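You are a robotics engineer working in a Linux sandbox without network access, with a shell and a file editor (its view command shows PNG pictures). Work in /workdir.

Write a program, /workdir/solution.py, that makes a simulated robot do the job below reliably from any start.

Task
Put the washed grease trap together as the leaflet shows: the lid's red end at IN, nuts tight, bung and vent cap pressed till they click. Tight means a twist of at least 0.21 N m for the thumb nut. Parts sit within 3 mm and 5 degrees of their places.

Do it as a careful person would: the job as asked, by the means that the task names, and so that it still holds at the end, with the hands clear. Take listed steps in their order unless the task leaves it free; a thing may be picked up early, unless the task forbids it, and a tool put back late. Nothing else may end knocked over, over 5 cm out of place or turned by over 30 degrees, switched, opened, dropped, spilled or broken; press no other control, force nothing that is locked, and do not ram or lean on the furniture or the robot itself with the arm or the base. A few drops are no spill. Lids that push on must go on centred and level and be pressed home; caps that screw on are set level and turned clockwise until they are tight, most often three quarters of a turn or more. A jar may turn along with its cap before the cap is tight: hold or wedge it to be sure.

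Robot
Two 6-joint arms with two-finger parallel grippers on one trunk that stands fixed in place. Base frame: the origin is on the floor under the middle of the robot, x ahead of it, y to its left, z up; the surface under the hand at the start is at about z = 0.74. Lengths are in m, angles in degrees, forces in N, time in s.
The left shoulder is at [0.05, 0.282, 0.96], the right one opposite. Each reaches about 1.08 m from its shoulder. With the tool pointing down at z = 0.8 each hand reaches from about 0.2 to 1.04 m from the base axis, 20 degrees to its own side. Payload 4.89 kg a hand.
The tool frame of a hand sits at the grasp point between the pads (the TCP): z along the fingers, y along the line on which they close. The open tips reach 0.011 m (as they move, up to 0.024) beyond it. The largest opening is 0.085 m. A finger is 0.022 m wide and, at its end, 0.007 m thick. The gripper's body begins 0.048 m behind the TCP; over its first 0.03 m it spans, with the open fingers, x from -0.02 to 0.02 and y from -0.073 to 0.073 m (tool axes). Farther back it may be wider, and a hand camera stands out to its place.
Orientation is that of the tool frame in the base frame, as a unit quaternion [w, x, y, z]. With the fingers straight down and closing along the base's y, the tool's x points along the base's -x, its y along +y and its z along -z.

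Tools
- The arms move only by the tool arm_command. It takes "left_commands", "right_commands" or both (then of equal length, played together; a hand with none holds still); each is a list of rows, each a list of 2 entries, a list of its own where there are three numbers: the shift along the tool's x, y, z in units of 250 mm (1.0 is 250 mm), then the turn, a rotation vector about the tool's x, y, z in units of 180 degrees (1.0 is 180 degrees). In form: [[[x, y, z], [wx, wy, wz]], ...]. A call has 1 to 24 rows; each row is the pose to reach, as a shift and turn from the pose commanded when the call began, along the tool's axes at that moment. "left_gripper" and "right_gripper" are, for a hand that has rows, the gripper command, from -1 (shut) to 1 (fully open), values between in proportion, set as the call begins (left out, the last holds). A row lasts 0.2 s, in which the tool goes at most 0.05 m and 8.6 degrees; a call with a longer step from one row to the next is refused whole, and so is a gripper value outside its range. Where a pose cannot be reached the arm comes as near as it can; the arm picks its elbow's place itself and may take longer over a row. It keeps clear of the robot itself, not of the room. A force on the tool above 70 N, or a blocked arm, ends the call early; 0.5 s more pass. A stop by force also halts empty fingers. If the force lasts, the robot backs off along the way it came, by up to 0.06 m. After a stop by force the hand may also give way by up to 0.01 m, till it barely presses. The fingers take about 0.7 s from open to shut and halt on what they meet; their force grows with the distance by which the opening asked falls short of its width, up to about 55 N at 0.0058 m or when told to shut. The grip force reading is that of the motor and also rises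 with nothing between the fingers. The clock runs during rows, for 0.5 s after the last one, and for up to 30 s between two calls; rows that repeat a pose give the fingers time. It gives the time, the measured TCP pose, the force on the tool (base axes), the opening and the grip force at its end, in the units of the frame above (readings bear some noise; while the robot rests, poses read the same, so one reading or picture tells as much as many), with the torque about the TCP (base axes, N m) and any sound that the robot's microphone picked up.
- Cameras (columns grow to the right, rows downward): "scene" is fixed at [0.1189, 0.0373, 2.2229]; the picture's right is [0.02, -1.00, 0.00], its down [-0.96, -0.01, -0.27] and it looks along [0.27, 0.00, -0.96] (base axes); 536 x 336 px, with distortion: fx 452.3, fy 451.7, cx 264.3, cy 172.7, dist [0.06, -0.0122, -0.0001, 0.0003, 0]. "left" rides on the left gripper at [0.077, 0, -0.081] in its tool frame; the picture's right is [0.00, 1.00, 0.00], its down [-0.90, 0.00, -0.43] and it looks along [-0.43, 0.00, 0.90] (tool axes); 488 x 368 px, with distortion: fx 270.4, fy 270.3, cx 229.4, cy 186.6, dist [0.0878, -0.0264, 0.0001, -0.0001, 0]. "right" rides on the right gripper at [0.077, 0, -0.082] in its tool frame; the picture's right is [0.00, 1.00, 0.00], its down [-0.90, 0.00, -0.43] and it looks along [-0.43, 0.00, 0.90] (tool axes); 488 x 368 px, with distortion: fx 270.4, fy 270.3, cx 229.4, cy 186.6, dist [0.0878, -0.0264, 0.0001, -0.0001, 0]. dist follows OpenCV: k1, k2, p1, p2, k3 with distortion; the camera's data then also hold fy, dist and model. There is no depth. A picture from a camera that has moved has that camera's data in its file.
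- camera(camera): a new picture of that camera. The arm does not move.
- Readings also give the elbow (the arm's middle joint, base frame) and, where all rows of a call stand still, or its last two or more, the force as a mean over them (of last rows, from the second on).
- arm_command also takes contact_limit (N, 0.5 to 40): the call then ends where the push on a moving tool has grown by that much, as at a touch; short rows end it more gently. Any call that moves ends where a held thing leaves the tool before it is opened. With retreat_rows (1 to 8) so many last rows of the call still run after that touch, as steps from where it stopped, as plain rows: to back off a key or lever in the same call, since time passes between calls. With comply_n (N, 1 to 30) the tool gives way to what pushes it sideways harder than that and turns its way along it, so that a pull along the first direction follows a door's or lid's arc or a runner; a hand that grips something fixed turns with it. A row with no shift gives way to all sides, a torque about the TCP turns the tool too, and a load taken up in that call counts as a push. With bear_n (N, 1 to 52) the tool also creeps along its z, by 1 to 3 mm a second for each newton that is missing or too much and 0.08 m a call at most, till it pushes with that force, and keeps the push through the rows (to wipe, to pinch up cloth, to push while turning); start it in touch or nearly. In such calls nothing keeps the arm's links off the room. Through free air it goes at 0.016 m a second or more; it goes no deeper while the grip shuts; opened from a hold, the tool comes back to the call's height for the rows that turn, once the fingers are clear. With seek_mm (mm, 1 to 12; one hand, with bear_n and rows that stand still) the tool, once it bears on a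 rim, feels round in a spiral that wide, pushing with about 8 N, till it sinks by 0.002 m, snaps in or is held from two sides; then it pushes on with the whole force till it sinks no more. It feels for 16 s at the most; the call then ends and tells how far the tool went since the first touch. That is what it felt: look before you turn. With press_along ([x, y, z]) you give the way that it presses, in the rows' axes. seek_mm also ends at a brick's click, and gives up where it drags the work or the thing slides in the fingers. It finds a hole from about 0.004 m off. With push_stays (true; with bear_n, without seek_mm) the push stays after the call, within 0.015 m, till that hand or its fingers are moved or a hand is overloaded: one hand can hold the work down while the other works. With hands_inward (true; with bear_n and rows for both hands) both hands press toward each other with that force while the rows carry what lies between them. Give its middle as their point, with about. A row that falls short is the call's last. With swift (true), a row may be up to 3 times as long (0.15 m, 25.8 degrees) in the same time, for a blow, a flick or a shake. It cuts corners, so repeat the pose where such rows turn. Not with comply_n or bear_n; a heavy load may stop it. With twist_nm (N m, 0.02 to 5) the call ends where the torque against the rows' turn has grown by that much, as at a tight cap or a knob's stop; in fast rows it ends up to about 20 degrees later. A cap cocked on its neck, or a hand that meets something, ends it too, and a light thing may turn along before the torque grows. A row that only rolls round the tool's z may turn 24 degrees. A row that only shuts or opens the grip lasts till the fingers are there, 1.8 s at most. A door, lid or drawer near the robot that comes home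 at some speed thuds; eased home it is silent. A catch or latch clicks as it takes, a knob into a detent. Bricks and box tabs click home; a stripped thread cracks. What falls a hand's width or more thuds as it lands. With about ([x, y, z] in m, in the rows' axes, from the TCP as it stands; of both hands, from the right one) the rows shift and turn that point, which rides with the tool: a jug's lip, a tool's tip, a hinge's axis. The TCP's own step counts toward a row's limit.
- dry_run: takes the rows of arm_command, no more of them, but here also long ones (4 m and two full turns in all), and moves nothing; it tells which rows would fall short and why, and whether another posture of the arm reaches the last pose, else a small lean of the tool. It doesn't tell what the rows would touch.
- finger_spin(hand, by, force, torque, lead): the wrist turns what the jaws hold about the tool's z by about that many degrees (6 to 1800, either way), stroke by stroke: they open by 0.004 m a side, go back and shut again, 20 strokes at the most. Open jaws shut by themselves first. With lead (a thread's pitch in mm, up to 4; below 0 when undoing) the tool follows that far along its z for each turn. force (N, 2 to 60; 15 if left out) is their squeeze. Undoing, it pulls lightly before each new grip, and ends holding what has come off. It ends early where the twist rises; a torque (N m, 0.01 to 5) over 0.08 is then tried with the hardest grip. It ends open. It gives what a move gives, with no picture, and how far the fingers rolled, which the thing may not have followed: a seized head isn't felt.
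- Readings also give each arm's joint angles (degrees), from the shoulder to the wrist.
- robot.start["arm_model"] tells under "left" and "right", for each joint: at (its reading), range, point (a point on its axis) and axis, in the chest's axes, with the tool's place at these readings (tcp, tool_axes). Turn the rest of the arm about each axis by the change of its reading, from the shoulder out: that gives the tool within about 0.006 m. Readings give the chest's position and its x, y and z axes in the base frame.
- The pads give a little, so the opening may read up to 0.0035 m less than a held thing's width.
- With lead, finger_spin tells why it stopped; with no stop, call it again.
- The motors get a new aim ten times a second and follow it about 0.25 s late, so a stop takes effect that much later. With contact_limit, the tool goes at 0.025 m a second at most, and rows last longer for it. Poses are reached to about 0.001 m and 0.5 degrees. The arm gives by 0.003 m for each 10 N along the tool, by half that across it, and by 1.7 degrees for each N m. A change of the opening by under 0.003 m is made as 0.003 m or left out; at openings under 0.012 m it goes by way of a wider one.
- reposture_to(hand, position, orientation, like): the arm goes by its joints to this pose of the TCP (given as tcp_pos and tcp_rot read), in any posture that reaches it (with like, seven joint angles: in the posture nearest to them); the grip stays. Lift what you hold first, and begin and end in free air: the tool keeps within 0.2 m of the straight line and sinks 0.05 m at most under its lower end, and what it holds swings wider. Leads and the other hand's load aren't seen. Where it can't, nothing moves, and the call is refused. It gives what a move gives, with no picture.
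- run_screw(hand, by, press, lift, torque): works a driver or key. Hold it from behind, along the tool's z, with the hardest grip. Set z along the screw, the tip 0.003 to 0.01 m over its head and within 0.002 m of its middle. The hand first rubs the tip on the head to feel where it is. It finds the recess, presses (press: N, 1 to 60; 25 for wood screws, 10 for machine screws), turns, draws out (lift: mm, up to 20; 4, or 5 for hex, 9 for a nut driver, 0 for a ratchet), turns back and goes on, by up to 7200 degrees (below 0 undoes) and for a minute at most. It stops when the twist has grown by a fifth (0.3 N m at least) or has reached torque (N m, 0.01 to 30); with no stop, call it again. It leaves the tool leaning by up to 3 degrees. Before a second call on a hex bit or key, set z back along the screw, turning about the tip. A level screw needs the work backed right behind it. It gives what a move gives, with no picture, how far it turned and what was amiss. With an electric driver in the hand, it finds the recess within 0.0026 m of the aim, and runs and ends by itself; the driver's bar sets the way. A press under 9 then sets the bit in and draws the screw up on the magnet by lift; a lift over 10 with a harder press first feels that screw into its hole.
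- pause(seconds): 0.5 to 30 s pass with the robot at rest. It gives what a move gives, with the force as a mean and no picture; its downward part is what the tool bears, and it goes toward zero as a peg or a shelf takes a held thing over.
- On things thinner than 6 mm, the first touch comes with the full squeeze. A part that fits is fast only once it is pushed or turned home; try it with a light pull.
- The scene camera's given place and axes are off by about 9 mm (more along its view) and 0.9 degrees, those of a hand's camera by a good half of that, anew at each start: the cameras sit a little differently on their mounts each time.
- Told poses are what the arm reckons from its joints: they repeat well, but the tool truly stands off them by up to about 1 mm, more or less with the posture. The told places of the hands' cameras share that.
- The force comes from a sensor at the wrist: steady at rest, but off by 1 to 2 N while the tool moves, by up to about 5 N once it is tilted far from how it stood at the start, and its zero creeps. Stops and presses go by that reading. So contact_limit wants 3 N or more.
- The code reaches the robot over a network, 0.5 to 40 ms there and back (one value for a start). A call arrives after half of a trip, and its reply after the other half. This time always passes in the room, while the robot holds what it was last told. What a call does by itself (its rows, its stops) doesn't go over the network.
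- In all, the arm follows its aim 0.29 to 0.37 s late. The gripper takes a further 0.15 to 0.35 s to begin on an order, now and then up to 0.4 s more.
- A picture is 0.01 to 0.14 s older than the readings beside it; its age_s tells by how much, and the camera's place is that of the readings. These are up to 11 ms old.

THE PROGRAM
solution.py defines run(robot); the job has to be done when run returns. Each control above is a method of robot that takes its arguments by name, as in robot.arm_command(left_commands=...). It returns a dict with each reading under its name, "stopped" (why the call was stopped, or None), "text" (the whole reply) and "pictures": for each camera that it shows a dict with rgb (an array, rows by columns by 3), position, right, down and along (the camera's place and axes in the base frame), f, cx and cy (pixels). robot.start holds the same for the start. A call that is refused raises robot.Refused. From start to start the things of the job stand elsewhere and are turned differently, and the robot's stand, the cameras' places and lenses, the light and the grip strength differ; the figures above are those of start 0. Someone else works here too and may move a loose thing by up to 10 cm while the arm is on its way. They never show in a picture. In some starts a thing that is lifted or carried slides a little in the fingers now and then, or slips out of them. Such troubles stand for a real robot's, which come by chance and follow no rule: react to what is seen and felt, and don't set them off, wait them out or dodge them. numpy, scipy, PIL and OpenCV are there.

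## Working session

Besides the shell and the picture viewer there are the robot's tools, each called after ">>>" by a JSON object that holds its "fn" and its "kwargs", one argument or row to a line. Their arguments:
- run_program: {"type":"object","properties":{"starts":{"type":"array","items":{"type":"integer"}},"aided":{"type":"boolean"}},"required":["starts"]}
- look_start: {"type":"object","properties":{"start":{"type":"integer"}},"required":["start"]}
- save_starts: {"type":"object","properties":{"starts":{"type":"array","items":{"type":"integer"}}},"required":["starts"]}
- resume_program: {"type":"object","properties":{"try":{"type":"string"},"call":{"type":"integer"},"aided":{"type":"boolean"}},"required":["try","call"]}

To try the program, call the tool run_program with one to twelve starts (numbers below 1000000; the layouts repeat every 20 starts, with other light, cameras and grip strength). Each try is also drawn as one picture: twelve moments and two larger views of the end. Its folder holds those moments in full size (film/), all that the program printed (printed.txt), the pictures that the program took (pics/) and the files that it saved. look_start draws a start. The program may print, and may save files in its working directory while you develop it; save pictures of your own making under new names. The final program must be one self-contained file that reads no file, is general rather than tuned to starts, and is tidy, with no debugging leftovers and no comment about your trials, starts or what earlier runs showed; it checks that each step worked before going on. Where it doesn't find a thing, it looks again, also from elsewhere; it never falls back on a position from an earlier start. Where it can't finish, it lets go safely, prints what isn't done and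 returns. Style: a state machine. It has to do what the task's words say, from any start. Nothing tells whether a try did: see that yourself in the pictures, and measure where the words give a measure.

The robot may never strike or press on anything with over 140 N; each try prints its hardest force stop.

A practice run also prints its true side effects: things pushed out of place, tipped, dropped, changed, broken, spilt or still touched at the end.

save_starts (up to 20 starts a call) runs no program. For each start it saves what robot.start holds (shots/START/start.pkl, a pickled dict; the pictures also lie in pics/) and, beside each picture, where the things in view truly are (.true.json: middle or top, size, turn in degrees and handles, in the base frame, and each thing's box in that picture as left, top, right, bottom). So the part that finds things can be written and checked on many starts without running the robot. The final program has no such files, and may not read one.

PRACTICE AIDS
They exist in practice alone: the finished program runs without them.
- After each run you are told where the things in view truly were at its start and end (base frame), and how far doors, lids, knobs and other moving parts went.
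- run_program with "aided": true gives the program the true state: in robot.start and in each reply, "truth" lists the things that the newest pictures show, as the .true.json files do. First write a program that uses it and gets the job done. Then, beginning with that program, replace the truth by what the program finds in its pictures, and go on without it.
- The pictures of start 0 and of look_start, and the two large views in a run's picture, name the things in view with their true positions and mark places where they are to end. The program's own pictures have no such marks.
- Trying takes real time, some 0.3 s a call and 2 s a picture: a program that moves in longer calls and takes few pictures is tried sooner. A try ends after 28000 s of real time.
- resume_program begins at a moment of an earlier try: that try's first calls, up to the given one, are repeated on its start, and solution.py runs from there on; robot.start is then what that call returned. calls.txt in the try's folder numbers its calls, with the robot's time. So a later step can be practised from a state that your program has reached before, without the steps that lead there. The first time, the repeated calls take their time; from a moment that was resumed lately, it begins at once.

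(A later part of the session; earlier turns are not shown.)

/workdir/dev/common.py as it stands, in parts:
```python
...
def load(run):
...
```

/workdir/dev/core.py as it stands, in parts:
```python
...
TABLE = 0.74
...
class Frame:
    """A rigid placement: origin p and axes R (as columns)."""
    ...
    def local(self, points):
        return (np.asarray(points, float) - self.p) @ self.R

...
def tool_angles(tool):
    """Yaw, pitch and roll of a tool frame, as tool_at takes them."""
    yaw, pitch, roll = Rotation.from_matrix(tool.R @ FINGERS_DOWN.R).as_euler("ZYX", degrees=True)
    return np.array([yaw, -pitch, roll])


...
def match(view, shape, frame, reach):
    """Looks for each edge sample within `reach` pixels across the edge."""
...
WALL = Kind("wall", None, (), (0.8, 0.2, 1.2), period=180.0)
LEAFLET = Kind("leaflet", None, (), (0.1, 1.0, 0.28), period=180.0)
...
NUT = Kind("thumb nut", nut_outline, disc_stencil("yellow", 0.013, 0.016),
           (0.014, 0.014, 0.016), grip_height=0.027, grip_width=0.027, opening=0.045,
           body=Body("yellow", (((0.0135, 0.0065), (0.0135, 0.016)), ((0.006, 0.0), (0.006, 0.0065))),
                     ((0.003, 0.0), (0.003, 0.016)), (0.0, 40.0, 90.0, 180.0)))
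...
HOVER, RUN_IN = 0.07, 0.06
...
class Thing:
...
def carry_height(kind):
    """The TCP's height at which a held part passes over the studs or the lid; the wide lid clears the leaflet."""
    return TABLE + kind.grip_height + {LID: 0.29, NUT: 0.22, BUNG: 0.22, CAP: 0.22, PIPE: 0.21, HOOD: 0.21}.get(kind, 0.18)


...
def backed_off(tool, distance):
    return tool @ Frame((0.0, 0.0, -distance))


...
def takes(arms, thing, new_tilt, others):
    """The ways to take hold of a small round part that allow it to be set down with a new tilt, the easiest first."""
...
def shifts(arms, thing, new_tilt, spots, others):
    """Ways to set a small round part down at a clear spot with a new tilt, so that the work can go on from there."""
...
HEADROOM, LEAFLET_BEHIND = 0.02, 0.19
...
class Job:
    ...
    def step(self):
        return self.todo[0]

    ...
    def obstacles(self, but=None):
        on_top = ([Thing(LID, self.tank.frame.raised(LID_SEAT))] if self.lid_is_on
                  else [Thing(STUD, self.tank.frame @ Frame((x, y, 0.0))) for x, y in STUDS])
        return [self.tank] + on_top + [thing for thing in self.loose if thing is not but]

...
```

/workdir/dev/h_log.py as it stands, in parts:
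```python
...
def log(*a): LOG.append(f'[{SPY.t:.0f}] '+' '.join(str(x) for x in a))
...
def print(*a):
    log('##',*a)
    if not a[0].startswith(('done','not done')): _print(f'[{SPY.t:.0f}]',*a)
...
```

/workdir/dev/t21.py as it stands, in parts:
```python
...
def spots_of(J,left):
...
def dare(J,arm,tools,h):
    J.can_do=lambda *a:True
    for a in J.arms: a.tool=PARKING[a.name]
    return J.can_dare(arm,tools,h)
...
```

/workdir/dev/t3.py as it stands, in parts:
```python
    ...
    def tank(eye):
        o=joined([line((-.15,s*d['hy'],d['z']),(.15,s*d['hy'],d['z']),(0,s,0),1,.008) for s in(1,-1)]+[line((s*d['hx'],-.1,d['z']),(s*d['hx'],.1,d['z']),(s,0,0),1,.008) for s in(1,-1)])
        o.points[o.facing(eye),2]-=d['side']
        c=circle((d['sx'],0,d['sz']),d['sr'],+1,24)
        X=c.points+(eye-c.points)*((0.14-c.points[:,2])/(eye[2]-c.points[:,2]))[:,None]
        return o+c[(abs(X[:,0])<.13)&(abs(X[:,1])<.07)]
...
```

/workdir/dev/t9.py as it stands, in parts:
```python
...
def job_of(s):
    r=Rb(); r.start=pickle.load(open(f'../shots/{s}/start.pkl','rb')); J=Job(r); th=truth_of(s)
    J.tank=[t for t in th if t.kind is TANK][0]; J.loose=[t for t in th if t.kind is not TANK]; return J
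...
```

```bash
cd /workdir
cat > dev/sh.py <<'E'
import sys,re
run,t0,t1=sys.argv[1],float(sys.argv[2]),float(sys.argv[3]); skip=sys.argv[4].split('|') if len(sys.argv)>4 else []
for l in open(f'/workdir/runs/{run}/log.txt'):
    m=re.match(r'\[(\d+)\]',l)
    if m and t0<=int(m[1])<=t1 and not any(s in l for s in skip): print(re.sub(r' +',' ',l.rstrip())[:170])
E
python3 dev/sh.py 030_start5 60 200 stock; echo; python3 dev/sh.py 030_start7 290 440 'stock'
```

```text
[60] fit pipe 0.97/116 d=[ 0.5 -0. 0. ] 0.0 err [ 0.1 1. -0. ]
[60] grip
[65] fit pipe 0.65/116 d=[0.3 0.2 0. ] 0.0 err [-0.2 1.2 -0. ]
[67] carry
[75] fit pipe 0.77/71 d=[0.4 0.6 0.1] 0.0 err [-0.4 0.9 -0.2]
[75] fit pipe 0.33/76 d=[ 0.5 0.6 -2.5] 0.0 err [-0.5 0.9 7.4]
[75] fit pipe 0.32/76 d=[0.6 0.6 2.4] 0.0 err [-0.5 0.9 7.5]
[75] fit pipe 0.29/88 d=[ 0.6 0.6 -1.2] 0.0 err [-0.5 0.9 16.1]
[75] fit gasket 0.97/104 d=[ 0.4 -0.2 0. ] -0.1 err [-1.1 0. 0. ] -0.3
[75] insert
[82] fit pipe 0.74/70 d=[0. 0.1 0. ] 0.0 err [-0.8 0.6 0.1]
[82] fit pipe 0.75/70 d=[0.1 0. 5. ] 0.0 err [-0.8 0.6 0.1]
[82] fit pipe 0.33/82 d=[ 0.4 0. -0.7] 0.0 err [-1. 0.6 10.8]
[82] fit pipe 0.36/84 d=[ 0.4 -0. 1.6] 0.0 err [-1. 0.6 13.5]
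[87] feel False [ 94.9 0.4 109.7] F=[ 0.7 -0.1 3.1] T=[-7. -4. -1.] aim 108.2
[88] feel True [ 95.5 0.3 106.1] F=[ 1.1 0.5 -7. ] T=[ 0. -6. 1.] aim 80.4
[98] press 20.0 [95.3 1.1 92.2] F=[ 4.9 -1.3 19.7] T=[-24. 3.9 2. ]
[102] check
[109] feel True [ 95.1 -0.4 121.8] F=[0.3 0. 1.5] T=[-3. 4. 3.] aim 115.8
[113] STOP stopped in row 2 (right hand): the held thing left the tool; the commanded pose is now the measured one
[149] STOP stopped in row 2 (right hand): the held thing left the tool; the commanded pose is now the measured one
[151] press 50.0 [95.4 -9.5 97.7] F=[-1.9 -2. 7.9] T=[-5. -0. -1.]
[152] ## standpipe: it stands -24 mm over its seat
[152] recover
[154] inspect
[162] fit gasket 0.96/219 d=[-0.1 -0. 0. ] 0.1 err [ 0.1 1.2 -0. ] -0.2
[162] check
[173] feel True [ 94.2 -0.8 121.9] F=[-0.5 -0. 1.2] T=[-2. 1. 2.] aim 115.8
[184] press 50.0 [ 93.7 -1.4 121.3] F=[ 1.4 -1.2 51.5] T=[-37. -7.1 2. ]
[186] STOP stopped in row 3 (right hand): the held thing left the tool; the commanded pose is now the measured one
[187] ## done: standpipe on the outlet stub
[187] next_step
[187] approach hood on the standpipe
[193] plan left yaw 300 pitch 0.0 cost 6

[292] fit pipe 0.62/70 d=[ 0.2 -0.6 0. ] 0.0 err [-0.5 -1.3 0.5]
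[292] fit pipe 0.36/72 d=[ 0.1 -0.5 0.8] 0.0 err [ 0.2 -1.2 4.7]
[292] fit pipe 0.36/76 d=[ 0.2 -0.5 -0.1] 0.0 err [ 1.2 -1.2 10.5]
[292] fit pipe 0.33/80 d=[ 0.2 -0.5 1.7] 0.0 err [ 1.7 -1.2 13.6]
[292] fit gasket 0.86/63 d=[-0.7 -1.5 0. ] -0.1 err [-0.4 -0.6 0.1] 0.0
[292] insert
[299] fit pipe 0.76/70 d=[ 0.3 -0.1 -0.3] 0.0 err [-1. -0.8 0.6]
[299] fit pipe 0.21/73 d=[-0. -0.2 1. ] 0.0 err [-0.1 -0.8 4.2]
[299] fit pipe 0.19/77 d=[-0. -0.1 -0.6] 0.0 err [ 1.1 -0.8 10.7]
[299] fit pipe 0.21/79 d=[-0. -0.1 2.4] 0.0 err [ 1.4 -0.8 12.7]
[307] feel False [ 95.1 0.4 109.1] F=[ 0.5 -1.3 1.5] T=[ 6.4 -6.6 5. ] aim 108.3
[308] feel True [ 95.3 0.3 103.8] F=[ 1.2 -0.4 -4.3] T=[ 10.7 -15. 4. ] aim 80.5
[311] check
[316] feel True [100.8 2.1 134.2] F=[-0.4 -0.7 0.7] T=[11.3 -9. 4. ] aim 117.3
[335] STOP stopped in row 2 (right hand): the held thing left the tool; the commanded pose is now the measured one
[336] press 50.0 [100.7 5.5 113.4] F=[ 1.1 6.3 36.2] T=[ 36.8 -26.3 1. ]
[338] STOP stopped in row 3 (right hand): the held thing left the tool; the commanded pose is now the measured one
[339] ## standpipe: it stands -10 mm over its seat
[339] recover
[341] inspect
[346] fit gasket 0.94/243 d=[-0. -0.9 0. ] -0.2 err [-0.5 -0.5 -0. ] -0.2
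[346] check
[357] feel True [102. 2. 123.3] F=[ 0.2 -0.3 1. ] T=[14. -1.2 3. ] aim 117.3
[371] STOP stopped in row 2 (right hand): the held thing left the tool; the commanded pose is now the measured one
[375] STOP stopped in row 2 (right hand): the held thing left the tool; the commanded pose is now the measured one
[377] press 50.0 [101.4 7.6 113.3] F=[-2.5 5.1 42.5] T=[ 33.9 -14.9 0. ]
[378] STOP stopped in row 3 (right hand): the held thing left the tool; the commanded pose is now the measured one
[379] ## standpipe: it stands -10 mm over its seat
[379] recover
[381] inspect
[386] fit gasket 0.94/243 d=[ 0.1 -1.7 0. ] -0.4 err [-0.8 -0.2 -0. ] 0.4
[386] check
[398] feel True [ 94.8 -0.5 121.9] F=[0.3 0.1 0.7] T=[ 3.8 -2.3 0. ] aim 115.8
[413] press 50.0 [ 94.5 -0.2 121.5] F=[-1.5 -0.8 51.1] T=[-19.2 24.6 2. ]
[414] STOP stopped in row 3 (right hand): the held thing left the tool; the commanded pose is now the measured one
[416] ## done: standpipe on the outlet stub
[416] next_step
[416] approach hood on the standpipe
[422] plan left yaw 315 pitch 0.0 cost 4
[436] fit hood 0.79/64 d=[-0.1 -1.5 0. ] 0.0 err [ 0. 0.7 -0. ]
[436] grip
[440] fit hood 0.76/64 d=[ 0.3 -0.8 0. ] 0.0 err [-0.8 0.4 -0. ]
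```

```bash
cd /workdir; grep -n -A16 'def press' runs/021_start402/solution.py; for r in runs/021_start4*; do grep -h -B2 'press 50' $r/log.txt | grep -E 'feel|press 50' | head -2 | sed 's/  */ /g' | cut -c1-75 | tr '\n' ' '; echo; done; echo; for r in runs/030_start*; do grep -h -B3 'press 50' $r/log.txt | grep -E 'feel|press 50' | head -2 | sed 's/  */ /g' | cut -c1-75 | tr '\n' ' '; echo; done
```

```text
804:    def press(self, force, free, lowest):
805-        """Pushes down by short steps until the load is `force` over `free`, a catch snaps or the TCP is low enough."""
806-        for _ in range(30):
807-            missing = force - (self.load - free)[0, 2]
808-            if missing < 0.5 or self.measured.p[2] < lowest or "snap" in self.sounds:
809-                return
810-            self.follow([self.tool.raised(-np.clip(missing / STIFFNESS, 0.0004, 0.003))] * 2, lag=np.inf)
811-
812-    def back_off(self, gap):
813-        """Takes the push off what the hand bears on, and rises this far over it."""
814-        self.move(self.tool.at_height(self.measured.p[2] + gap), step=0.02)
815-
816-    def set_fingers(self, opening):
817-        self.follow([self.tool], opening)
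818-
819-    def grasp(self):
820-        self.set_fingers(0.0)
[106] feel True [ 94.2 0.9 121.5] F=[-0.5 0.5 0.9] T=[-12.6 -6.7 0. ] [116] press 50.0 [ 94.6 1.7 121.3] F=[ 8.7 -4.3 52.2] T=[-32. -19.8 2. ]  
[112] feel True [ 94.8 0.3 121.8] F=[-0.5 0.3 0.4] T=[-4.8 -4.3 1. ] [121] press 50.0 [ 94.7 0.2 121.4] F=[10.5 -7.8 49.7] T=[-43.8 -22.5 0. ]  
[111] feel True [ 95.1 -0.8 122.1] F=[ 0. -0.5 1.1] T=[8. 0. 2.] [120] press 50.0 [ 95.4 -0.7 121.4] F=[11.4 -8.9 49. ] T=[-36. -17.1 0. ]  
[113] feel True [ 95.1 -0.1 121.9] F=[-0.5 -0.6 1.7] T=[-1. 0.1 4. ] [126] press 50.0 [ 94.4 0.6 120.6] F=[ 5.7 -8.2 50.7] T=[-50.5 -26.3 4. ]  
[102] feel True [101.3 1.9 123.2] F=[0. 0.3 2.1] T=[-4.7 3.4 1. ] [115] press 50.0 [101. 2.2 122.3] F=[-9.1 -6.3 50.8] T=[-32.1 45. 0. ]  
[107] feel True [ 94.5 -0.1 122. ] F=[ 0.1 -0.3 1.4] T=[2.9 2.1 1. ] [117] press 50.0 [ 94.5 1.3 120. ] F=[10. -5.3 52.1] T=[-19.5 -10.9 4. ]  
[114] feel True [ 94.7 0.3 122.1] F=[-0.3 -0.1 1.2] T=[ 3.3 -3.7 2. ] [127] press 50.0 [ 95.4 0.8 121.1] F=[-5.1 8.3 50.1] T=[56.9 15.2 -3. ]  
[106] feel True [ 95. -0.3 121.6] F=[-0.2 -0.5 1.7] T=[ 2.8 -3.2 0. ] [117] press 50.0 [ 94.9 0.5 121.3] F=[-4.1 -8.1 50. ] T=[-57.6 8.2 -1. ]  
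[111] feel True [ 95.5 0.1 122.1] F=[ 0.1 -0.2 0.7] T=[5.9 3.1 5. ] [120] press 50.0 [ 95.6 0. 121.8] F=[ 9.8 -9.2 50.3] T=[-26.6 -17.7 3. ]  
[116] feel True [ 95. 0.3 121.3] F=[-0.6 -0.2 0.9] T=[ 7.5 -2.1 4. ] [127] press 50.0 [ 94.2 -2.9 120.1] F=[-7.4 -0.1 50.3] T=[15.2 20.2 9. ]  
[122] feel True [ 95.3 -0.8 121.9] F=[ 0.3 -1. 1.4] T=[6.2 4.8 3. ] [133] press 50.0 [ 95.5 -0.7 121.5] F=[ 9. -11.1 50.4] T=[-46.3 -6.1 1. ]  
[111] feel True [ 95.7 0.6 121.5] F=[-0.3 0. 0.7] T=[0. 0. 1.] [121] press 50.0 [ 95.8 0.8 121.1] F=[10.3 -8. 50.9] T=[-47.2 -15.4 4. ]  

[114] feel True [ 94.8 0.4 122.1] F=[-0.1 -0.5 -0.1] T=[ 3.8 -1.5 1. ] aim  [134] press 50.0 [ 94.9 0.5 121.4] F=[-0.5 0.2 50.5] T=[-36.3 -7.4 1. ]  
[108] feel True [ 95.5 -0.5 122.5] F=[-0.3 -1.1 1.9] T=[ 1. -1. 1.] aim 115 [134] press 50.0 [ 95.5 -0.9 122. ] F=[-0.8 -0.5 49.9] T=[-17.1 -2.3 3. ]  
[127] feel True [ 95.1 -0.4 122. ] F=[0.6 0.4 1.9] T=[-6. 10.5 2. ] aim 115 [140] press 50.0 [ 94.8 -0.3 121.6] F=[ 0.2 1.8 51.5] T=[18.2 9.7 1. ]  
[112] feel True [ 94.8 0.7 122. ] F=[-0. -0.6 2.4] T=[ 9. -2. 1.] aim 115.8 [124] press 50.0 [ 95.2 0.4 121.5] F=[ 0.1 -1.3 51.3] T=[-48. 0.1 0. ]  
[110] feel True [ 94.9 0. 121.4] F=[0.4 0.3 0.7] T=[-6.2 3.6 -1. ] aim 115. [132] press 50.0 [ 95.1 -0.3 120.9] F=[-0.2 1.6 50.6] T=[-33.9 -2.2 16. ]  
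[110] feel True [ 94.9 0.8 121.4] F=[-0. 0.5 0.6] T=[-7.9 -2.4 0. ] aim 115 [127] press 50.0 [ 95.2 0.6 121.1] F=[ 1.2 -0.4 50.7] T=[-42.4 -12.3 -1. ]  
[123] feel True [ 94.4 0.1 121.8] F=[0.7 0.2 1.6] T=[-4.8 10.1 2. ] aim 115 [142] press 50.0 [ 94.7 -0.3 121.5] F=[-1. -0.3 49.6] T=[-46.9 4. 1. ]  
[113] feel True [ 94.4 -0.9 121.8] F=[-0.4 -0.2 0.2] T=[ 2.1 -1.9 1. ] aim  [128] press 50.0 [ 94.9 -0.9 121.4] F=[ 0.4 -2. 51.6] T=[-29. -18.6 -2. ]  
[109] feel True [ 95.1 -0.4 121.8] F=[0.3 0. 1.5] T=[-3. 4. 3.] aim 115.8 [151] press 50.0 [95.4 -9.5 97.7] F=[-1.9 -2. 7.9] T=[-5. -0. -1.]  
[114] feel True [ 94.1 0. 121.4] F=[ 0.3 -1. 1.8] T=[18.3 5. 2. ] aim 115.8 [134] press 50.0 [ 94.4 -0.2 121. ] F=[ 0.3 -1.8 52. ] T=[-6.4 11.4 0. ]  
[316] feel True [100.8 2.1 134.2] F=[-0.4 -0.7 0.7] T=[11.3 -9. 4. ] aim 11 [336] press 50.0 [100.7 5.5 113.4] F=[ 1.1 6.3 36.2] T=[ 36.8 -26.3 1. ]  
[114] feel True [ 95. -0.1 122.2] F=[ 0.1 -0.2 1.2] T=[-1.1 2. 0. ] aim 115 [131] press 50.0 [ 95.4 -0.1 121.5] F=[-0.8 0.1 49.3] T=[-28.7 -7.3 2. ]  
```

```bash
cd /workdir; python3 dev/sh.py 030_start1 1640 2330 'stock|feel True|press 6' | awk '!/fit bung/ || !seen[$1]++' | cut -c1-150
```

```text
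[1703] spin 900.0 None [111.6 -97. 175.5] F=[-0.5 0.1 0. ] T=[0. 0. 5.]
[1740] spin 224.0 the twist at the wrist rose to the torque asked for [111.5 -97.1 175.3] F=[-0.2 -0.7 -0.1] T=[15.4 2.1 3. ]
[1743] check
[1754] press 4.0 [110.7 -93.9 185. ] F=[-1.1 -1.1 5. ] T=[ 5.7 -2.7 5. ]
[1755] ## done: thumb nut 4 tight
[1755] next_step
[1755] approach bung clicked in
[1755] plan left yaw 330 pitch 0.0 cost 10
[1767] fit bung 0.93/40 d=[0.2 0.4 0. ] 0.0 err [-0.1 -0. -0.5]
[1767] grip
[1772] fit bung 0.68/40 d=[-0.1 0.3 0. ] 0.0 err [ 0.1 0.2 -0.5]
[1789] TOSS bung [428.4 -18.8 830.4] [-111.1 -60. 0. ]
[1789] bung: tossed
[1789] recover
[1791] survey
[1807] leads [[460, 55, 740], [265, 43, 740], [274, -101, 740], [265, -191, 740]]
[1807] examine
[1825] dry run refuses left left hand would fall short: row 5, 6 (row 5: joint 6 at its end (1 is at the shoulder); short by 0.01 m and 105.0 degrees;
[1852] lies bung 0.0 0.94/3 at [460.3 55.4 740. ] yaw 2 views 3 err [0.3 0.4] true tilt 0 z 0.75
[1852] examine
[1852] approach bung clicked in
[1852] plan left yaw 2 pitch 30.0 cost 46
[1868] fit bung 0.72/40 d=[-0.2 0.1 0. ] 0.0 err [-0.3 0.5 -0.4]
[1868] grip
[1872] fit bung 0.89/40 d=[0.8 0. 0. ] 0.0 err [-1. 0.5 0. ]
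[1875] carry
[1881] fit bung 0.27/30 d=[ 0.1 -0.2 0.2] 0.0 err [-2.3 -0.6 2.6] tilt 51
[1881] fit lid 0.82/118 d=[1. 1. 0.] 0.2 err [-0.9 0.3 0.5] 0.1
[1881] insert
[1886] fit bung 0.25/30 d=[ 0. -0.1 0.3] 0.0 err [-1.7 0.1 1.6] tilt 51
[1895] fit bung 0.28/30 d=[ 0.2 -0.1 0.2] 0.0 err [-1.8 -0.7 2.8] tilt 51
[1937] fit bung 0.29/30 d=[ 0. -0.1 0.1] 0.0 err [-1.9 -0.1 2.9] tilt 52
[2043] ## bung: it does not go in
[2043] recover
[2043] carry
[2046] fit bung 0.25/30 d=[-0. -0.2 0.3] 0.0 err [-2. -0.8 2.4] tilt 52
[2046] fit lid 0.82/118 d=[0.1 0. 0. ] 0.0 err [-1. 0.3 0.5] 0.2
[2046] insert
[2050] fit bung 0.28/30 d=[ 0.3 -0. 0.3] 0.0 err [-2.5 0.3 2.5] tilt 52
[2062] fit bung 0.26/30 d=[-0. -0.1 0.5] 0.0 err [-2.5 -0.3 2.7] tilt 51
[2103] fit bung 0.22/30 d=[0.1 0.1 0.2] 0.0 err [-1.8 -0. 2.9] tilt 52
[2207] ## bung: it does not go in
[2207] recover
[2207] put_back
[2222] recover
[2224] survey
[2236] leads [[425, 51, 740], [277, 43, 740], [190, 43, 740], [280, 259, 740]]
[2236] examine
[2282] lies bung 0.0 0.94/3 at [425.8 51.1 740. ] yaw 8 views 3 err [0.8 0.1] true tilt 0 z 0.75
[2282] examine
[2282] approach bung clicked in
[2288] plan right yaw 38 pitch 10.0 cost 18
[2301] fit bung 0.95/40 d=[-0.8 -0.1 0. ] 0.0 err [-0.1 -0.2 -0.5]
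[2301] grip
[2308] fit bung 0.72/40 d=[-0.3 0.1 0. ] 0.0 err [ 0.1 0.1 -0.5]
[2310] carry
[2317] fit bung 0.77/31 d=[ 0.4 -0.6 -0.3] 0.0 err [ 0.7 0.4 -0. ]
[2317] fit lid 0.73/77 d=[-0.6 -0.2 0. ] 0.3 err [-0.8 -0.4 0.2] 0.5
[2317] insert
[2321] fit bung 0.75/30 d=[ 0.1 -0.2 -0.1] 0.0 err [0.1 0.4 0.1]
[2326] feel False [-100. -1.4 170.5] F=[ 1.2 -0.7 1.2] T=[ 5.8 13.4 1. ] aim 170.0
[2329] check
```

```bash
cd /workdir; python3 dev/sh.py 030_start4 600 1450 'stock|feel True|press |spin|fit lid|feel False|insert|check|carry|next_step' | cut -c1-140 | awk '!/fit nut/ || !seen[$1]++' | head -70; grep stock runs/030_start4/log.txt | tail -1
```

```text
[620] ## done: lid with its red end at IN
[620] approach thumb nut 1 tight
[630] plan right yaw 60 pitch 0.0 cost 3
[644] fit nut 0.70/56 d=[0.8 3.3 0. ] 0.0 err [-1.7 0.5 0. ]
[644] grip
[648] fit nut 0.00/56 d=[0. 0. 0.] 0.0 err [ 60.6 -13.7 0.1]
[648] ## thumb nut: the thumb nut is not between the fingers
[648] recover
[652] survey
[666] leads [[358, 223, 740]]
[666] examine
[710] lies thumb nut 0.0 0.85/3 at [357.8 223.6 740. ] yaw 6 views 3 err [ 0.8 -1.4] true tilt 0 z 0.748
[710] examine
[710] approach thumb nut 1 tight
[710] plan left yaw 315 pitch 0.0 cost 13
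[729] fit nut 0.77/56 d=[ 0. -0.1 0. ] 0.0 err [-1.9 -0.1 0. ]
[729] grip
[733] fit nut 0.96/56 d=[0.2 0.4 0. ] 0.0 err [-1.8 0.3 0. ]
[752] TOSS thumb nut [361.8 447.7 807.4] [ 64.7 -50. 0. ]
[752] thumb nut: tossed
[752] recover
[754] survey
[765] leads []
[765] examine
[765] approach thumb nut 1 tight
[765] plan right yaw 30 pitch 10.0 cost 13
[782] fit nut 0.82/56 d=[0.7 3.2 0. ] 0.0 err [-0.9 0.7 0.2]
[782] grip
[787] fit nut 0.95/56 d=[0.1 0.3 0. ] 0.0 err [-1.1 0.9 0.2]
[795] fit nut 1.00/41 d=[ 0.4 0.5 -0.2] 0.0 err [-2. -0.5 0.2]
[799] fit nut 1.00/41 d=[-0.6 0.1 0.5] 0.0 err [-1.4 -0.1 0.4]
[812] tighten
[818] fit nut 0.96/56 d=[ 0.4 -0.6 0.9] 0.0 err [-0.5 0.1 -0.9]
[1011] ## done: thumb nut 1 tight
[1011] approach thumb nut 2 tight
[1011] plan right yaw 45 pitch 0.0 cost 7
[1026] fit nut 0.17/56 d=[1.9 3.4 0. ] 0.0 err [7.6 3.7 8. ] tilt 128
[1026] ## thumb nut: the thumb nut is not where it was
[1026] recover
[1028] survey
[1041] leads [[327, 384, 740]]
[1041] examine
[1071] dry run refuses left left hand would fall short: row 2, 3 (row 2: the arm would meet the robot's body; short by 0.037 m and 15.0 degr
[1085] lies thumb nut 40.0 0.37/3 at [331.1 385.9 740. ] yaw -118 views 3 err [-6.9 -3.1] true tilt 128 z 0.756
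[1085] examine
[1085] approach thumb nut 2 tight
[1092] plan right yaw 15 pitch 20.0 cost 23
[1104] fit nut 0.96/56 d=[0.7 2.2 0. ] 0.0 err [-1.7 0.3 0.6]
[1104] grip
[1110] fit nut 0.98/56 d=[0.1 0.2 0. ] 0.0 err [-1.9 0.5 0.7]
[1118] fit nut 0.93/40 d=[-0.1 0.6 0.2] 0.0 err [-1.7 0.3 0.1]
[1122] fit nut 0.93/40 d=[-0.4 -0. 0.2] 0.0 err [-1.1 -0.5 -0.4]
[1139] tighten
[1141] fit nut 0.79/56 d=[-0.5 -0.5 -0. ] 0.0 err [-1.8 -0.4 0. ]
[1334] ## done: thumb nut 2 tight
[1334] approach thumb nut 3 tight
[1334] survey
[1349] leads [[328, 383, 740]]
[1349] examine
[1376] dry run refuses left left hand would fall short: row 3, 4 (row 3: the arm would meet the robot's body; short by 0.105 m and 17.0 degr
[1389] lies thumb nut 90.0 0.42/3 at [320. 385.7 740. ] yaw -117 views 3 err [5. 4.7] true tilt 0 z 0.748
[1389] examine
[1389] ## thumb nut: the thumb nut is not in sight
[1389] recover
[1392] survey
[1404] leads [[316, 381, 740]]
[1404] examine
[1433] dry run refuses left left hand would fall short: row 3, 4 (row 3: the arm would meet the robot's body; short by 0.048 m and 29.0 degr
[1447] lies thumb nut 90.0 0.56/3 at [316.7 384.4 740. ] yaw -84 views 3 err [1.7 3.4] true tilt 0 z 0.748
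[1447] examine
[1750]    stock [('rack', 607, -158), ('bung', 322, 102), ('thumb', 327, 384), ('vent ', 297, -7)]
```

```bash
cd /workdir; python3 dev/sh.py 030_start8 640 1150 'fit|feel True|press |spin|feel False|insert|check|carry|next_step|recover|dry' | cut -c1-170 | head -32;  echo; python3 dev/sh.py 030_start17 2100 2480 'fit|feel True|press |spin|feel False|insert|check|carry|next_step|recover|dry' | cut -c1-170 | head -40
```

```text
[715] ## done: lid with its red end at IN
[715] approach thumb nut 1 tight
[725] plan right yaw 60 pitch 0.0 cost 4
[738] grip
[763] TOSS thumb nut [308. 275.4 832.4] [22. 35. -0.]
[763] thumb nut: tossed
[765] survey
[777] stock [('rack', 547, -161), ('bung', 287, 102), ('thumb', 254, 268), ('thumb', 321, 218), ('thumb', 319, 159), ('vent ', 239, 164)]
[777] leads [[370, 319, 740], [254, 268, 740]]
[777] examine
[809] lies thumb nut 180.0 0.87/3 at [370. 318.6 740. ] yaw 1 views 3
[809] stand_up
[819] ## thumb nut: neither hand can stand the thumb nut up in the open
[820] survey
[832] stock [('rack', 547, -158), ('bung', 287, 102), ('thumb', 254, 268), ('thumb', 319, 159), ('thumb', 320, 218), ('vent ', 238, 164)]
[832] leads [[358, 322, 740], [254, 268, 740]]
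[832] examine
[873] lies thumb nut 180.0 0.87/3 at [369.6 318.6 740. ] yaw 10 views 3
[873] stand_up
[880] ## thumb nut: neither hand can stand the thumb nut up in the open
[886] survey
[898] stock [('rack', 550, -161), ('bung', 286, 102), ('thumb', 319, 159), ('thumb', 321, 218), ('thumb', 254, 267), ('vent ', 239, 165)]
[898] leads [[370, 319, 740], [254, 267, 740]]
[898] examine
[931] lies thumb nut 180.0 0.85/3 at [369.8 318.7 740. ] yaw -7 views 3
[931] stand_up
[938] ## thumb nut: neither hand can stand the thumb nut up in the open
[944] survey
[956] stock [('rack', 550, -158), ('bung', 286, 102), ('thumb', 319, 161), ('thumb', 320, 219), ('thumb', 253, 268), ('vent ', 239, 164)]
[956] leads [[370, 319, 740], [253, 268, 740], [583, -230, 740]]
[956] examine
[987] lies thumb nut 180.0 0.87/3 at [370.2 318.2 740. ] yaw -1 views 3

[2104] ## done: thumb nut 4 tight
[2104] approach bung clicked in
[2112] plan left yaw 0 pitch 0.0 cost 11
[2125] grip
[2148] TOSS bung [515.1 208.4 821.3] [ 8.6 35. 0. ]
[2148] bung: tossed
[2150] survey
[2164] stock [('rack', 745, -140), ('vent ', 487, 56)]
[2164] leads [[379, 232, 740], [379, 10, 740], [379, 361, 740], [665, 350, 884]]
[2164] examine
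[2209] lies bung 0.0 0.22/3 at [356.9 224.5 740. ] yaw 54 views 3 err [-203.1 19.5] true tilt 90 z 0.764
[2209] examine
[2248] lies bung 0.0 0.10/3 at [355.4 -11.2 740. ] yaw 53 views 3 err [-204.6 -216.2] true tilt 90 z 0.764
[2248] examine
[2291] lies bung 180.0 0.17/3 at [358.5 331.5 740. ] yaw 29 views 3 err [-201.5 126.5] true tilt 90 z 0.764
[2291] examine
[2313] lies bung 90.0 0.00/3 at [666.9 257.9 884.2] yaw -21 views 3 err [106.9 52.9] true tilt 90 z 0.764
[2313] examine
[2313] ## bung: the bung is not in sight
[2313] survey
[2323] stock [('rack', 748, -146), ('vent ', 488, 56)]
[2323] leads [[379, 121, 740], [379, -101, 740], [214, 262, 740], [662, 338, 884]]
[2323] examine
[2368] lies bung 0.0 0.24/3 at [357. 150.6 740. ] yaw 52 views 3 err [-203. -54.4] true tilt 90 z 0.764
[2368] examine
[2412] lies bung 0.0 0.16/3 at [ 355.6 -104. 740. ] yaw 39 views 3 err [-204.4 -309. ] true tilt 90 z 0.764
[2412] examine
[2453] lies bung 90.0 0.13/3 at [211.6 252.6 740. ] yaw 76 views 3 err [-348.4 47.6] true tilt 90 z 0.764
[2453] examine
[2475] lies bung 90.0 0.17/3 at [669.6 341.2 884.2] yaw -103 views 3 err [109.6 136.2] true tilt 90 z 0.764
[2475] examine
[2475] ## bung: the bung is not in sight
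[2475] survey
```

```bash
cd /workdir; python3 dev/sh.py 030_start8 809 820 | cut -c1-170; cat > /tmp/t.py <<'E'
from t21 import *
J=job_of(8); m=J.tank.frame.p; left=m[1]+.48
while J.step.kind is not NUT:
    ts=[t for t in J.loose if t.kind is J.step.kind]
    if ts: J.loose.remove(ts[0])
    J.todo.pop(0)
J.loose=[t for t in J.loose if not(t.kind is NUT and t.frame.p[1]>.35)]
J.bounds=[Thing(WALL,Frame((m[0],left+WALL.size[1],TABLE))),Thing(LEAFLET,Frame(m+(LEAFLET_BEHIND+LEAFLET.size[0],0,0)))]
th=Thing(NUT,Frame((.370,.3186,TABLE)),180.); J.spots=spots_of(J,left); print(J.tank.frame.local(th.frame.p),[(round(c,1),f.p[:2]) for c,f in J.spots])
for t in (90.,180.):
    o=takes(J.arms,th,t,J.obstacles()+J.bounds); print(t,len(o),[(h.arm.name,np.round(tool_angles(h.take)[:2]),round(h.cost)) for h in o[:8]])
    for sh in shifts(J.arms,th,t,J.spots,J.obstacles()+J.bounds): print('  ',sh.arm.name,tool_angles(sh.take),tool_angles(sh.put),sh.put.p,dare(J,sh.arm,[backed_off(x,RUN_IN) for x in (sh.take,sh.put)],carry_height(NUT)))
E
dev/py /tmp/t.py
```

```text
[809] lies thumb nut 180.0 0.87/3 at [370. 318.6 740. ] yaw 1 views 3
[809] stand_up
[819] dry run refuses right right hand would fall short: row 6, 7, 8, 9 (row 6: joint 6 at its end (1 is at the shoulder); short by 0.029 m and 58.0 degrees; another post
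[819] dry run refuses right right hand would fall short: row 6, 7, 8, 9, 10 (row 6: joint 6 at its end (1 is at the shoulder); short by 0.029 m and 58.0 degrees; another 
[819] ## thumb nut: neither hand can stand the thumb nut up in the open
[819] recover
[820] survey
[-0.05 -0.11  0.  ] [(8.6, array([0.5 , 0.55])), (8.7, array([ 0.4 , -0.02])), (9.0, array([0.41, 0.56])), (9.9, array([0.32, 0.56])), (10.3, array([ 0.32, -0.04])), (11.1, array([0.46, 0.64]))]
90.0 0 []
180.0 1 [('right', array([180., -50.]), 29)]
   right [180. -50.   0.] [  0. -50.   0.] [ 0.33 -0.04  0.77] True
   right [180. -50.   0.] [-60. -50.   0.] [ 0.41 -0.03  0.77] True
```

```bash
cd /workdir; python3 dev/sh.py 030_start3 600 660 'stock' | cut -c1-150; python3 dev/sh.py 030_start3 900 1750 'fit|feel|press |spin|insert|check|carry|next_step|recover|dry|stock|grip|tighten' | cut -c1-150 | head -30; grep stock runs/030_start3/log.txt | sed 's/.*vent/vent/' | cut -c1-20 | tr '\n' ' '; echo; python3 dev/sh.py 030_start10 2200 2270 'fit|stock' | cut -c1-150;  python3 dev/sh.py 030_start10 150 200 'stock' | cut -c1-150; python3 dev/sh.py 030_start2 1640 1690 'stock' | cut -c1-170
```

```text
[605] fit weir 0.83/100 d=[ 0. -0.2 0. ] -0.1 err [0.3 0.3 0. ] 0.3
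[605] grip
[611] fit weir 0.66/100 d=[-0.3 -0.3 0. ] -0.0 err [-0. -0.1 -0. ] 0.3
[613] carry
[614] STOP stopped in row 5 (right hand): the held thing left the tool; the commanded pose is now the measured one
[614] ## weir: it slipped out of the fingers
[614] recover
[616] survey
[643] leads []
[643] examine
[643] approach weir in the middle slot
[643] plan right yaw 333 pitch 0.0 cost 7
[651] fit weir 0.81/100 d=[-0.1 -0. 0. ] -0.1 err [ 0.5 1.3 -0. ] 0.3
[651] grip
[656] fit weir 0.63/100 d=[-0.2 -0.3 0. ] -0.1 err [ 0.2 1.1 -0. ] 0.3
[658] carry
[919] ## done: lid with its red end at IN
[919] approach thumb nut 1 tight
[919] plan left yaw 345 pitch 0.0 cost 5
[958] HEARD thud
[958] TOSS thumb nut [385.9 434. 830.7] [-15.1 -50. 0. ]
[958] thumb nut: tossed
[961] HEARD thud
[961] survey
[975] leads []
[975] examine
[975] approach thumb nut 1 tight
[975] plan right yaw 45 pitch 0.0 cost 4
[1215] ## done: thumb nut 1 tight
[1215] approach thumb nut 2 tight
[1215] plan right yaw 30 pitch 10.0 cost 13
[1479] ## done: thumb nut 2 tight
[1479] approach thumb nut 3 tight
[1479] plan right yaw 30 pitch 20.0 cost 22
[1735] ## done: thumb nut 3 tight
[1735] approach thumb nut 4 tight
[1735] survey
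[1748] leads []
[1748] examine
[1748] ## thumb nut: the thumb nut is not in sight
[1748] survey
vent ', 317, -106),  [208]    stock [('li [643]    stock [('li [975]    stock [('ra [1748]    stock [('r [1760]    stock [('r [1771]    stock [('r [1783]    stock [('r [1793]    stock [('r [1805]    stock [('r [1816]    stock [('r [1828]    stock [('r 
[2209] feel True [-100.5 -0.3 184.4] F=[-2.3 -0.8 1.7] T=[ 5.9 -31.2 0. ] aim 177.3
[2216] press 50.0 [-100.1 -0.3 183.1] F=[-3.3 -6.4 36.4] T=[-24.9 -26.2 -1. ] snap
[2217] ## done: bung clicked in
[2217] next_step
[2217] approach vent cap clicked on
[2217] plan left yaw 330 pitch 0.0 cost 7
[2230] grip
[2252] HEARD thud
[2252] TOSS vent cap [ 518.4 -125. 857.4] [-131.5 -50. 0. ]
[2252] vent cap: tossed
[2252] recover
[2254] survey
[2268] leads []
[2268] examine
[2268] ## vent cap: the vent cap is not in sight
[2268] recover
[2268] survey
[154] fit hood 0.68/64 d=[-0.1 -0.2 0. ] 0.0 err [ 0.3 0.1 -0. ]
[169] ## hood: the hand met something on its way
[169] recover
[169] carry
[180] fit hood 0.86/39 d=[ 0.4 0. -0.5] 0.0 err [ 0.4 0.5 -0.5]
[180] fit hood 0.88/39 d=[ 0.5 -0. 4.4] 0.0 err [ 0.4 0.5 -0.5]
[180] fit hood 0.31/43 d=[0.1 0. 2.7] 0.0 err [0.8 0.5 6.2]
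[180] fit hood 0.31/47 d=[ 0.1 -0. 2.7] 0.0 err [ 0.9 0.5 11.3]
[180] fit gasket 0.99/79 d=[0.2 0. 0. ] 0.0 err [ 1. 0.7 -0. ] 0.3
[180] insert
[186] fit hood 0.81/39 d=[-0.1 -0.1 0. ] 0.0 err [ 1.1 0.4 -0.6]
[186] fit hood 0.81/39 d=[-0.1 -0.1 5. ] 0.0 err [ 1.1 0.4 -0.5]
[186] fit hood 0.41/45 d=[-0.4 -0. 2.9] 0.0 err [1.5 0.5 6.6]
[186] fit hood 0.39/47 d=[-0.4 -0. 2.8] 0.0 err [ 1.5 0.5 11.7]
[195] feel False [ 95.5 0.7 122.6] F=[ 0.3 -0. -0.1] T=[-1.9 2.1 3. ] aim 122.6
[197] feel True [95.2 1.3 98.3] F=[ 0.4 -0.3 1.9] T=[-0.8 4. 2. ] aim 86.6
[200] check
[1650] spin 230.0 the twist at the wrist rose to the torque asked for [-111.3 -95.4 175.3] F=[ 0.5 0.6 -0.7] T=[-8.1 1.6 -3. ]
[1652] check
[1660] feel True [-109.7 -93.4 184.7] F=[ 0.7 -0.4 1.3] T=[ 2.9 2.1 -1. ] aim 179.2
[1664] press 4.0 [-109.7 -93.4 184.7] F=[ 1.3 -0.4 5.1] T=[ 1.9 2.1 -1. ]
[1665] ## done: thumb nut 2 tight
[1665] next_step
[1665] approach thumb nut 3 tight
[1665] plan right yaw 60 pitch 0.0 cost 3
[1675] ## thumb nut: the right arm fell short of its aim
[1675] recover
[1677] survey
[1690] leads [[219, 208, 740]]
[1690] examine
```

```bash
cd /workdir; grep stock runs/030_start3/log.txt | head -5 | cut -c1-420; cat > /tmp/t.py <<'E'
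from common import *
last=None
for v in load('030_start3'):
    c=[t['centre'] for t in v.truth if t['name']=='vent cap']
    if c and c[0]!=last: print(round(v.t),v.state,v.hand,c[0]); last=c[0]
    elif c: lt=v.t
print(lt)
E
dev/py /tmp/t.py; python3 dev/sh.py 030_start3 40 260 'fit|stock' | cut -c1-120
```

```text
[49]    stock [('lid', 513, 518), ('baske', 573, -47), ('rack', 600, -209), ('bung', 357, 66), ('hood', 440, -116), ('stand', 370, -11), ('thumb', 393, 271), ('thumb', 338, 241), ('thumb', 359, 329), ('thumb', 387, 151), ('vent ', 317, -106), ('baffl', 581, -246), ('baffl', 599, -210), ('weir', 619, -171)]
[208]    stock [('lid', 512, 520), ('baske', 573, -48), ('rack', 600, -210), ('bung', 357, 66), ('hood', 308, -93), ('thumb', 359, 327), ('thumb', 387, 149), ('thumb', 393, 270), ('thumb', 338, 240), ('baffl', 599, -211), ('baffl', 581, -246), ('weir', 619, -172)]
[643]    stock [('lid', 513, 516), ('baske', 573, -48), ('rack', 600, -209), ('bung', 357, 66), ('thumb', 339, 241), ('thumb', 393, 270), ('thumb', 359, 327), ('thumb', 387, 149), ('baffl', 581, -246), ('baffl', 599, -211), ('weir', 619, -171)]
[975]    stock [('rack', 598, -209), ('bung', 358, 66), ('thumb', 393, 271), ('thumb', 359, 330), ('thumb', 387, 149)]
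[1748]    stock [('rack', 592, -206), ('bung', 357, 66)]
5 find_tank left [0.317, -0.108, 0.752]
183 survey right [0.131, -0.137, 0.059]
1828.0
[49] next_step
[49] approach standpipe on the outlet stub
[49] plan right yaw 45 pitch 0.0 cost 5
[60] grip
[68] carry
[74] insert
[90] feel False [ 94.9 -0.2 109. ] F=[ 1. -0.1 3.5] T=[-8.9 4.2 4. ] aim 108.0
[91] feel True [ 94.5 -0. 106.5] F=[-1.7 1.2 -5.6] T=[ 3.4 18.9 5. ] aim 80.2
[112] press 20.0 [94.2 0.1 91.8] F=[ 3.3 -1.9 21.1] T=[-20. 1.4 2. ]
[116] check
[123] feel True [ 94.4 0.1 121.8] F=[0.7 0.2 1.6] T=[-4.8 10.1 2. ] aim 115.8
[142] press 50.0 [ 94.7 -0.3 121.5] F=[-1. -0.3 49.6] T=[-46.9 4. 1. ]
[144] STOP stopped in row 3 (right hand): the held thing left the tool; the commanded pose is now the measured one
[145] ## done: standpipe on the outlet stub
[145] next_step
[145] approach hood on the standpipe
[145] plan right yaw 30 pitch 0.0 cost 5
[157] grip
[178] HEARD thud
[178] TOSS hood [ 396.2 -143.3 845.9] [-33.2 45. 0. ]
[178] hood: tossed
[178] recover
[180] survey
[208] leads [[308, -93, 740], [472, -320, 740], [394, -323, 740], [625, -287, 740]]
[208] examine
[249] lies hood 180.0 0.85/3 at [310.6 -90.3 740. ] yaw 23 views 3 err [0.6 0.7] true tilt 180 z 0.764
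[249] stand_up
[257] shift left [-56.7 -50. -0. ] [-60. 40. 0.] [ 424. -155. 740.] 90.0 0.05
```

```bash
cd /workdir; for a in "7 2590 2619" "11 2420 2456" "13 2235 2269" "13 2400 2450" "13 990 1015" "11 780 800"; do set -- $a; python3 dev/sh.py 030_start$1 $2 $3 'stock|dry' | cut -c1-130 | tail -6; echo; done; grep -h 'lies' runs/030_start*/log.txt | awk '{print}' | grep -v 'start17' | sed 's/  */ /g' | awk '{k=$3; if($3=="thumb"||$3=="vent"){t=$5;s=$6}else{t=$4;s=$5}; n=split($0,a,"true tilt "); split(a[2],b," "); print k,t,substr(s,1,4),b[1]}' | awk '$3>0.45{printf "%s:%s/%s(%s) ",substr($1,1,3),$2+0,$4,$3}'
```

```text
[2600] fit bung 0.95/40 d=[-0.9 1. 0. ] 0.0 err [ 0.2 0.5 -0.5]
[2600] grip
[2606] fit bung 0.68/40 d=[-0.2 0.3 0. ] 0.0 err [ 0.5 0.7 -0.5]
[2618] ## bung: the hand met something on its way
[2618] recover
[2618] carry

[2423] feel True [ 0.4 196.8 29.1] F=[ 1.9 -0.2 3.5] T=[15.9 23.6 -8. ] aim 24.9
[2426] examine
[2455] ## vent cap: the hand met something on its way
[2455] recover

[2251] fit bung 0.85/40 d=[0.6 1.3 0. ] 0.0 err [-1.4 0.4 -0.5]
[2251] grip
[2255] fit bung 0.68/40 d=[-0.1 0.3 0. ] 0.0 err [-1.2 0.7 -0.5]
[2268] ## bung: the hand met something on its way
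[2268] recover
[2268] carry

[2403] stand_up
[2403] shift left [-34.1 -50. 0. ] [ 0. 40. 0.] [574. 517. 740.] 0.0 0.0255
[2442] STOP stopped in row 5 (left hand): the held thing left the tool; the commanded pose is now the measured one
[2442] ## vent cap: it slipped out of the fingers
[2442] recover
[2447] survey

[1012] STOP stopped in row 5 (right hand): the held thing left the tool; the commanded pose is now the measured one
[1012] ## thumb nut: it slipped out of the fingers
[1012] recover
[1015] survey

[783] fit nut 0.98/56 d=[ 0.4 -0.1 0. ] 0.0 err [-1.1 -0.5 -0. ]
[797] STOP stopped in row 4 (left hand): the held thing left the tool; the commanded pose is now the measured one
[797] ## thumb nut: it slipped out of the fingers
[797] recover
[799] survey

hoo:0/0(0.87) bun:0/0(0.94) bun:0/0(0.94) ven:90/87(0.91) ven:0/0(0.93) thu:180/(0.88) thu:180/180(0.88) thu:90/90(0.81) thu:0/0(0.89) bun:180/180(0.77) bun:90/90(0.87) bun:0/0(0.94) hoo:90/90(0.87) hoo:0/0(0.67) thu:180/180(0.87) thu:90/90(0.79) thu:0/0(0.89) bun:180/180(0.86) bun:90/90(0.89) bun:0/0(0.94) ven:90/90(0.91) ven:90/90(0.91) ven:0/0(0.93) hoo:90/90(0.89) hoo:0/0(0.83) thu:0/0(0.88) thu:180/180(0.88) thu:180/180(0.88) thu:90/90(0.78) thu:180/180(0.87) thu:90/90(0.83) thu:0/0(0.90) ven:90/90(0.89) ven:0/0(0.93) hoo:90/90(0.85) hoo:0/0(0.81) thu:180/180(0.86) thu:90/90(0.83) thu:0/0(0.89) hoo:90/90(0.84) hoo:90/90(0.89) hoo:90/90(0.88) hoo:90/90(0.90) hoo:0/0(0.84) thu:0/0(0.88) thu:0/0(0.88) thu:40/40(0.87) thu:0/0(0.89) thu:0/0(0.88) bun:0/0(0.93) ven:90/90(0.89) ven:90/90(0.89) ven:0/0(0.92) hoo:180/180(0.85) hoo:90/90(0.89) hoo:90/90(0.90) hoo:0/0(0.85) hoo:0/0(0.87) thu:0/0(0.85) thu:90/0(0.56) thu:40/0(0.62) thu:90/0(0.56) hoo:0/0(0.87) hoo:0/0(0.77) thu:90/90(0.83) thu:90/90(0.74) thu:0/0(0.89) bun:0/0(0.90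) bun:0/0(0.93) ven:180/180(0.93) ven:90/87(0.93) ven:0/0(0.93) hoo:90/90(0.90) hoo:0/0(0.86) thu:0/0(0.71) thu:0/0(0.89) bun:0/0(0.94) ven:180/180(0.92) ven:90/87(0.90) ven:0/0(0.93) sta:0/0(0.55) hoo:180/180(0.90) hoo:90/90(0.86) hoo:0/0(0.90) thu:180/180(0.86) thu:90/90(0.83) thu:90/90(0.84) thu:0/0(0.88) ven:90/88(0.93) ven:0/0(0.93) hoo:90/90(0.84) hoo:0/0(0.84) thu:180/(0.87) thu:180/(0.87) thu:180/(0.85) thu:180/(0.87) thu:180/(0.86) thu:0/(0.87) thu:180/(0.87) thu:180/(0.87) thu:180/(0.85) thu:180/(0.87) thu:180/(0.86) thu:180/(0.87) 
```

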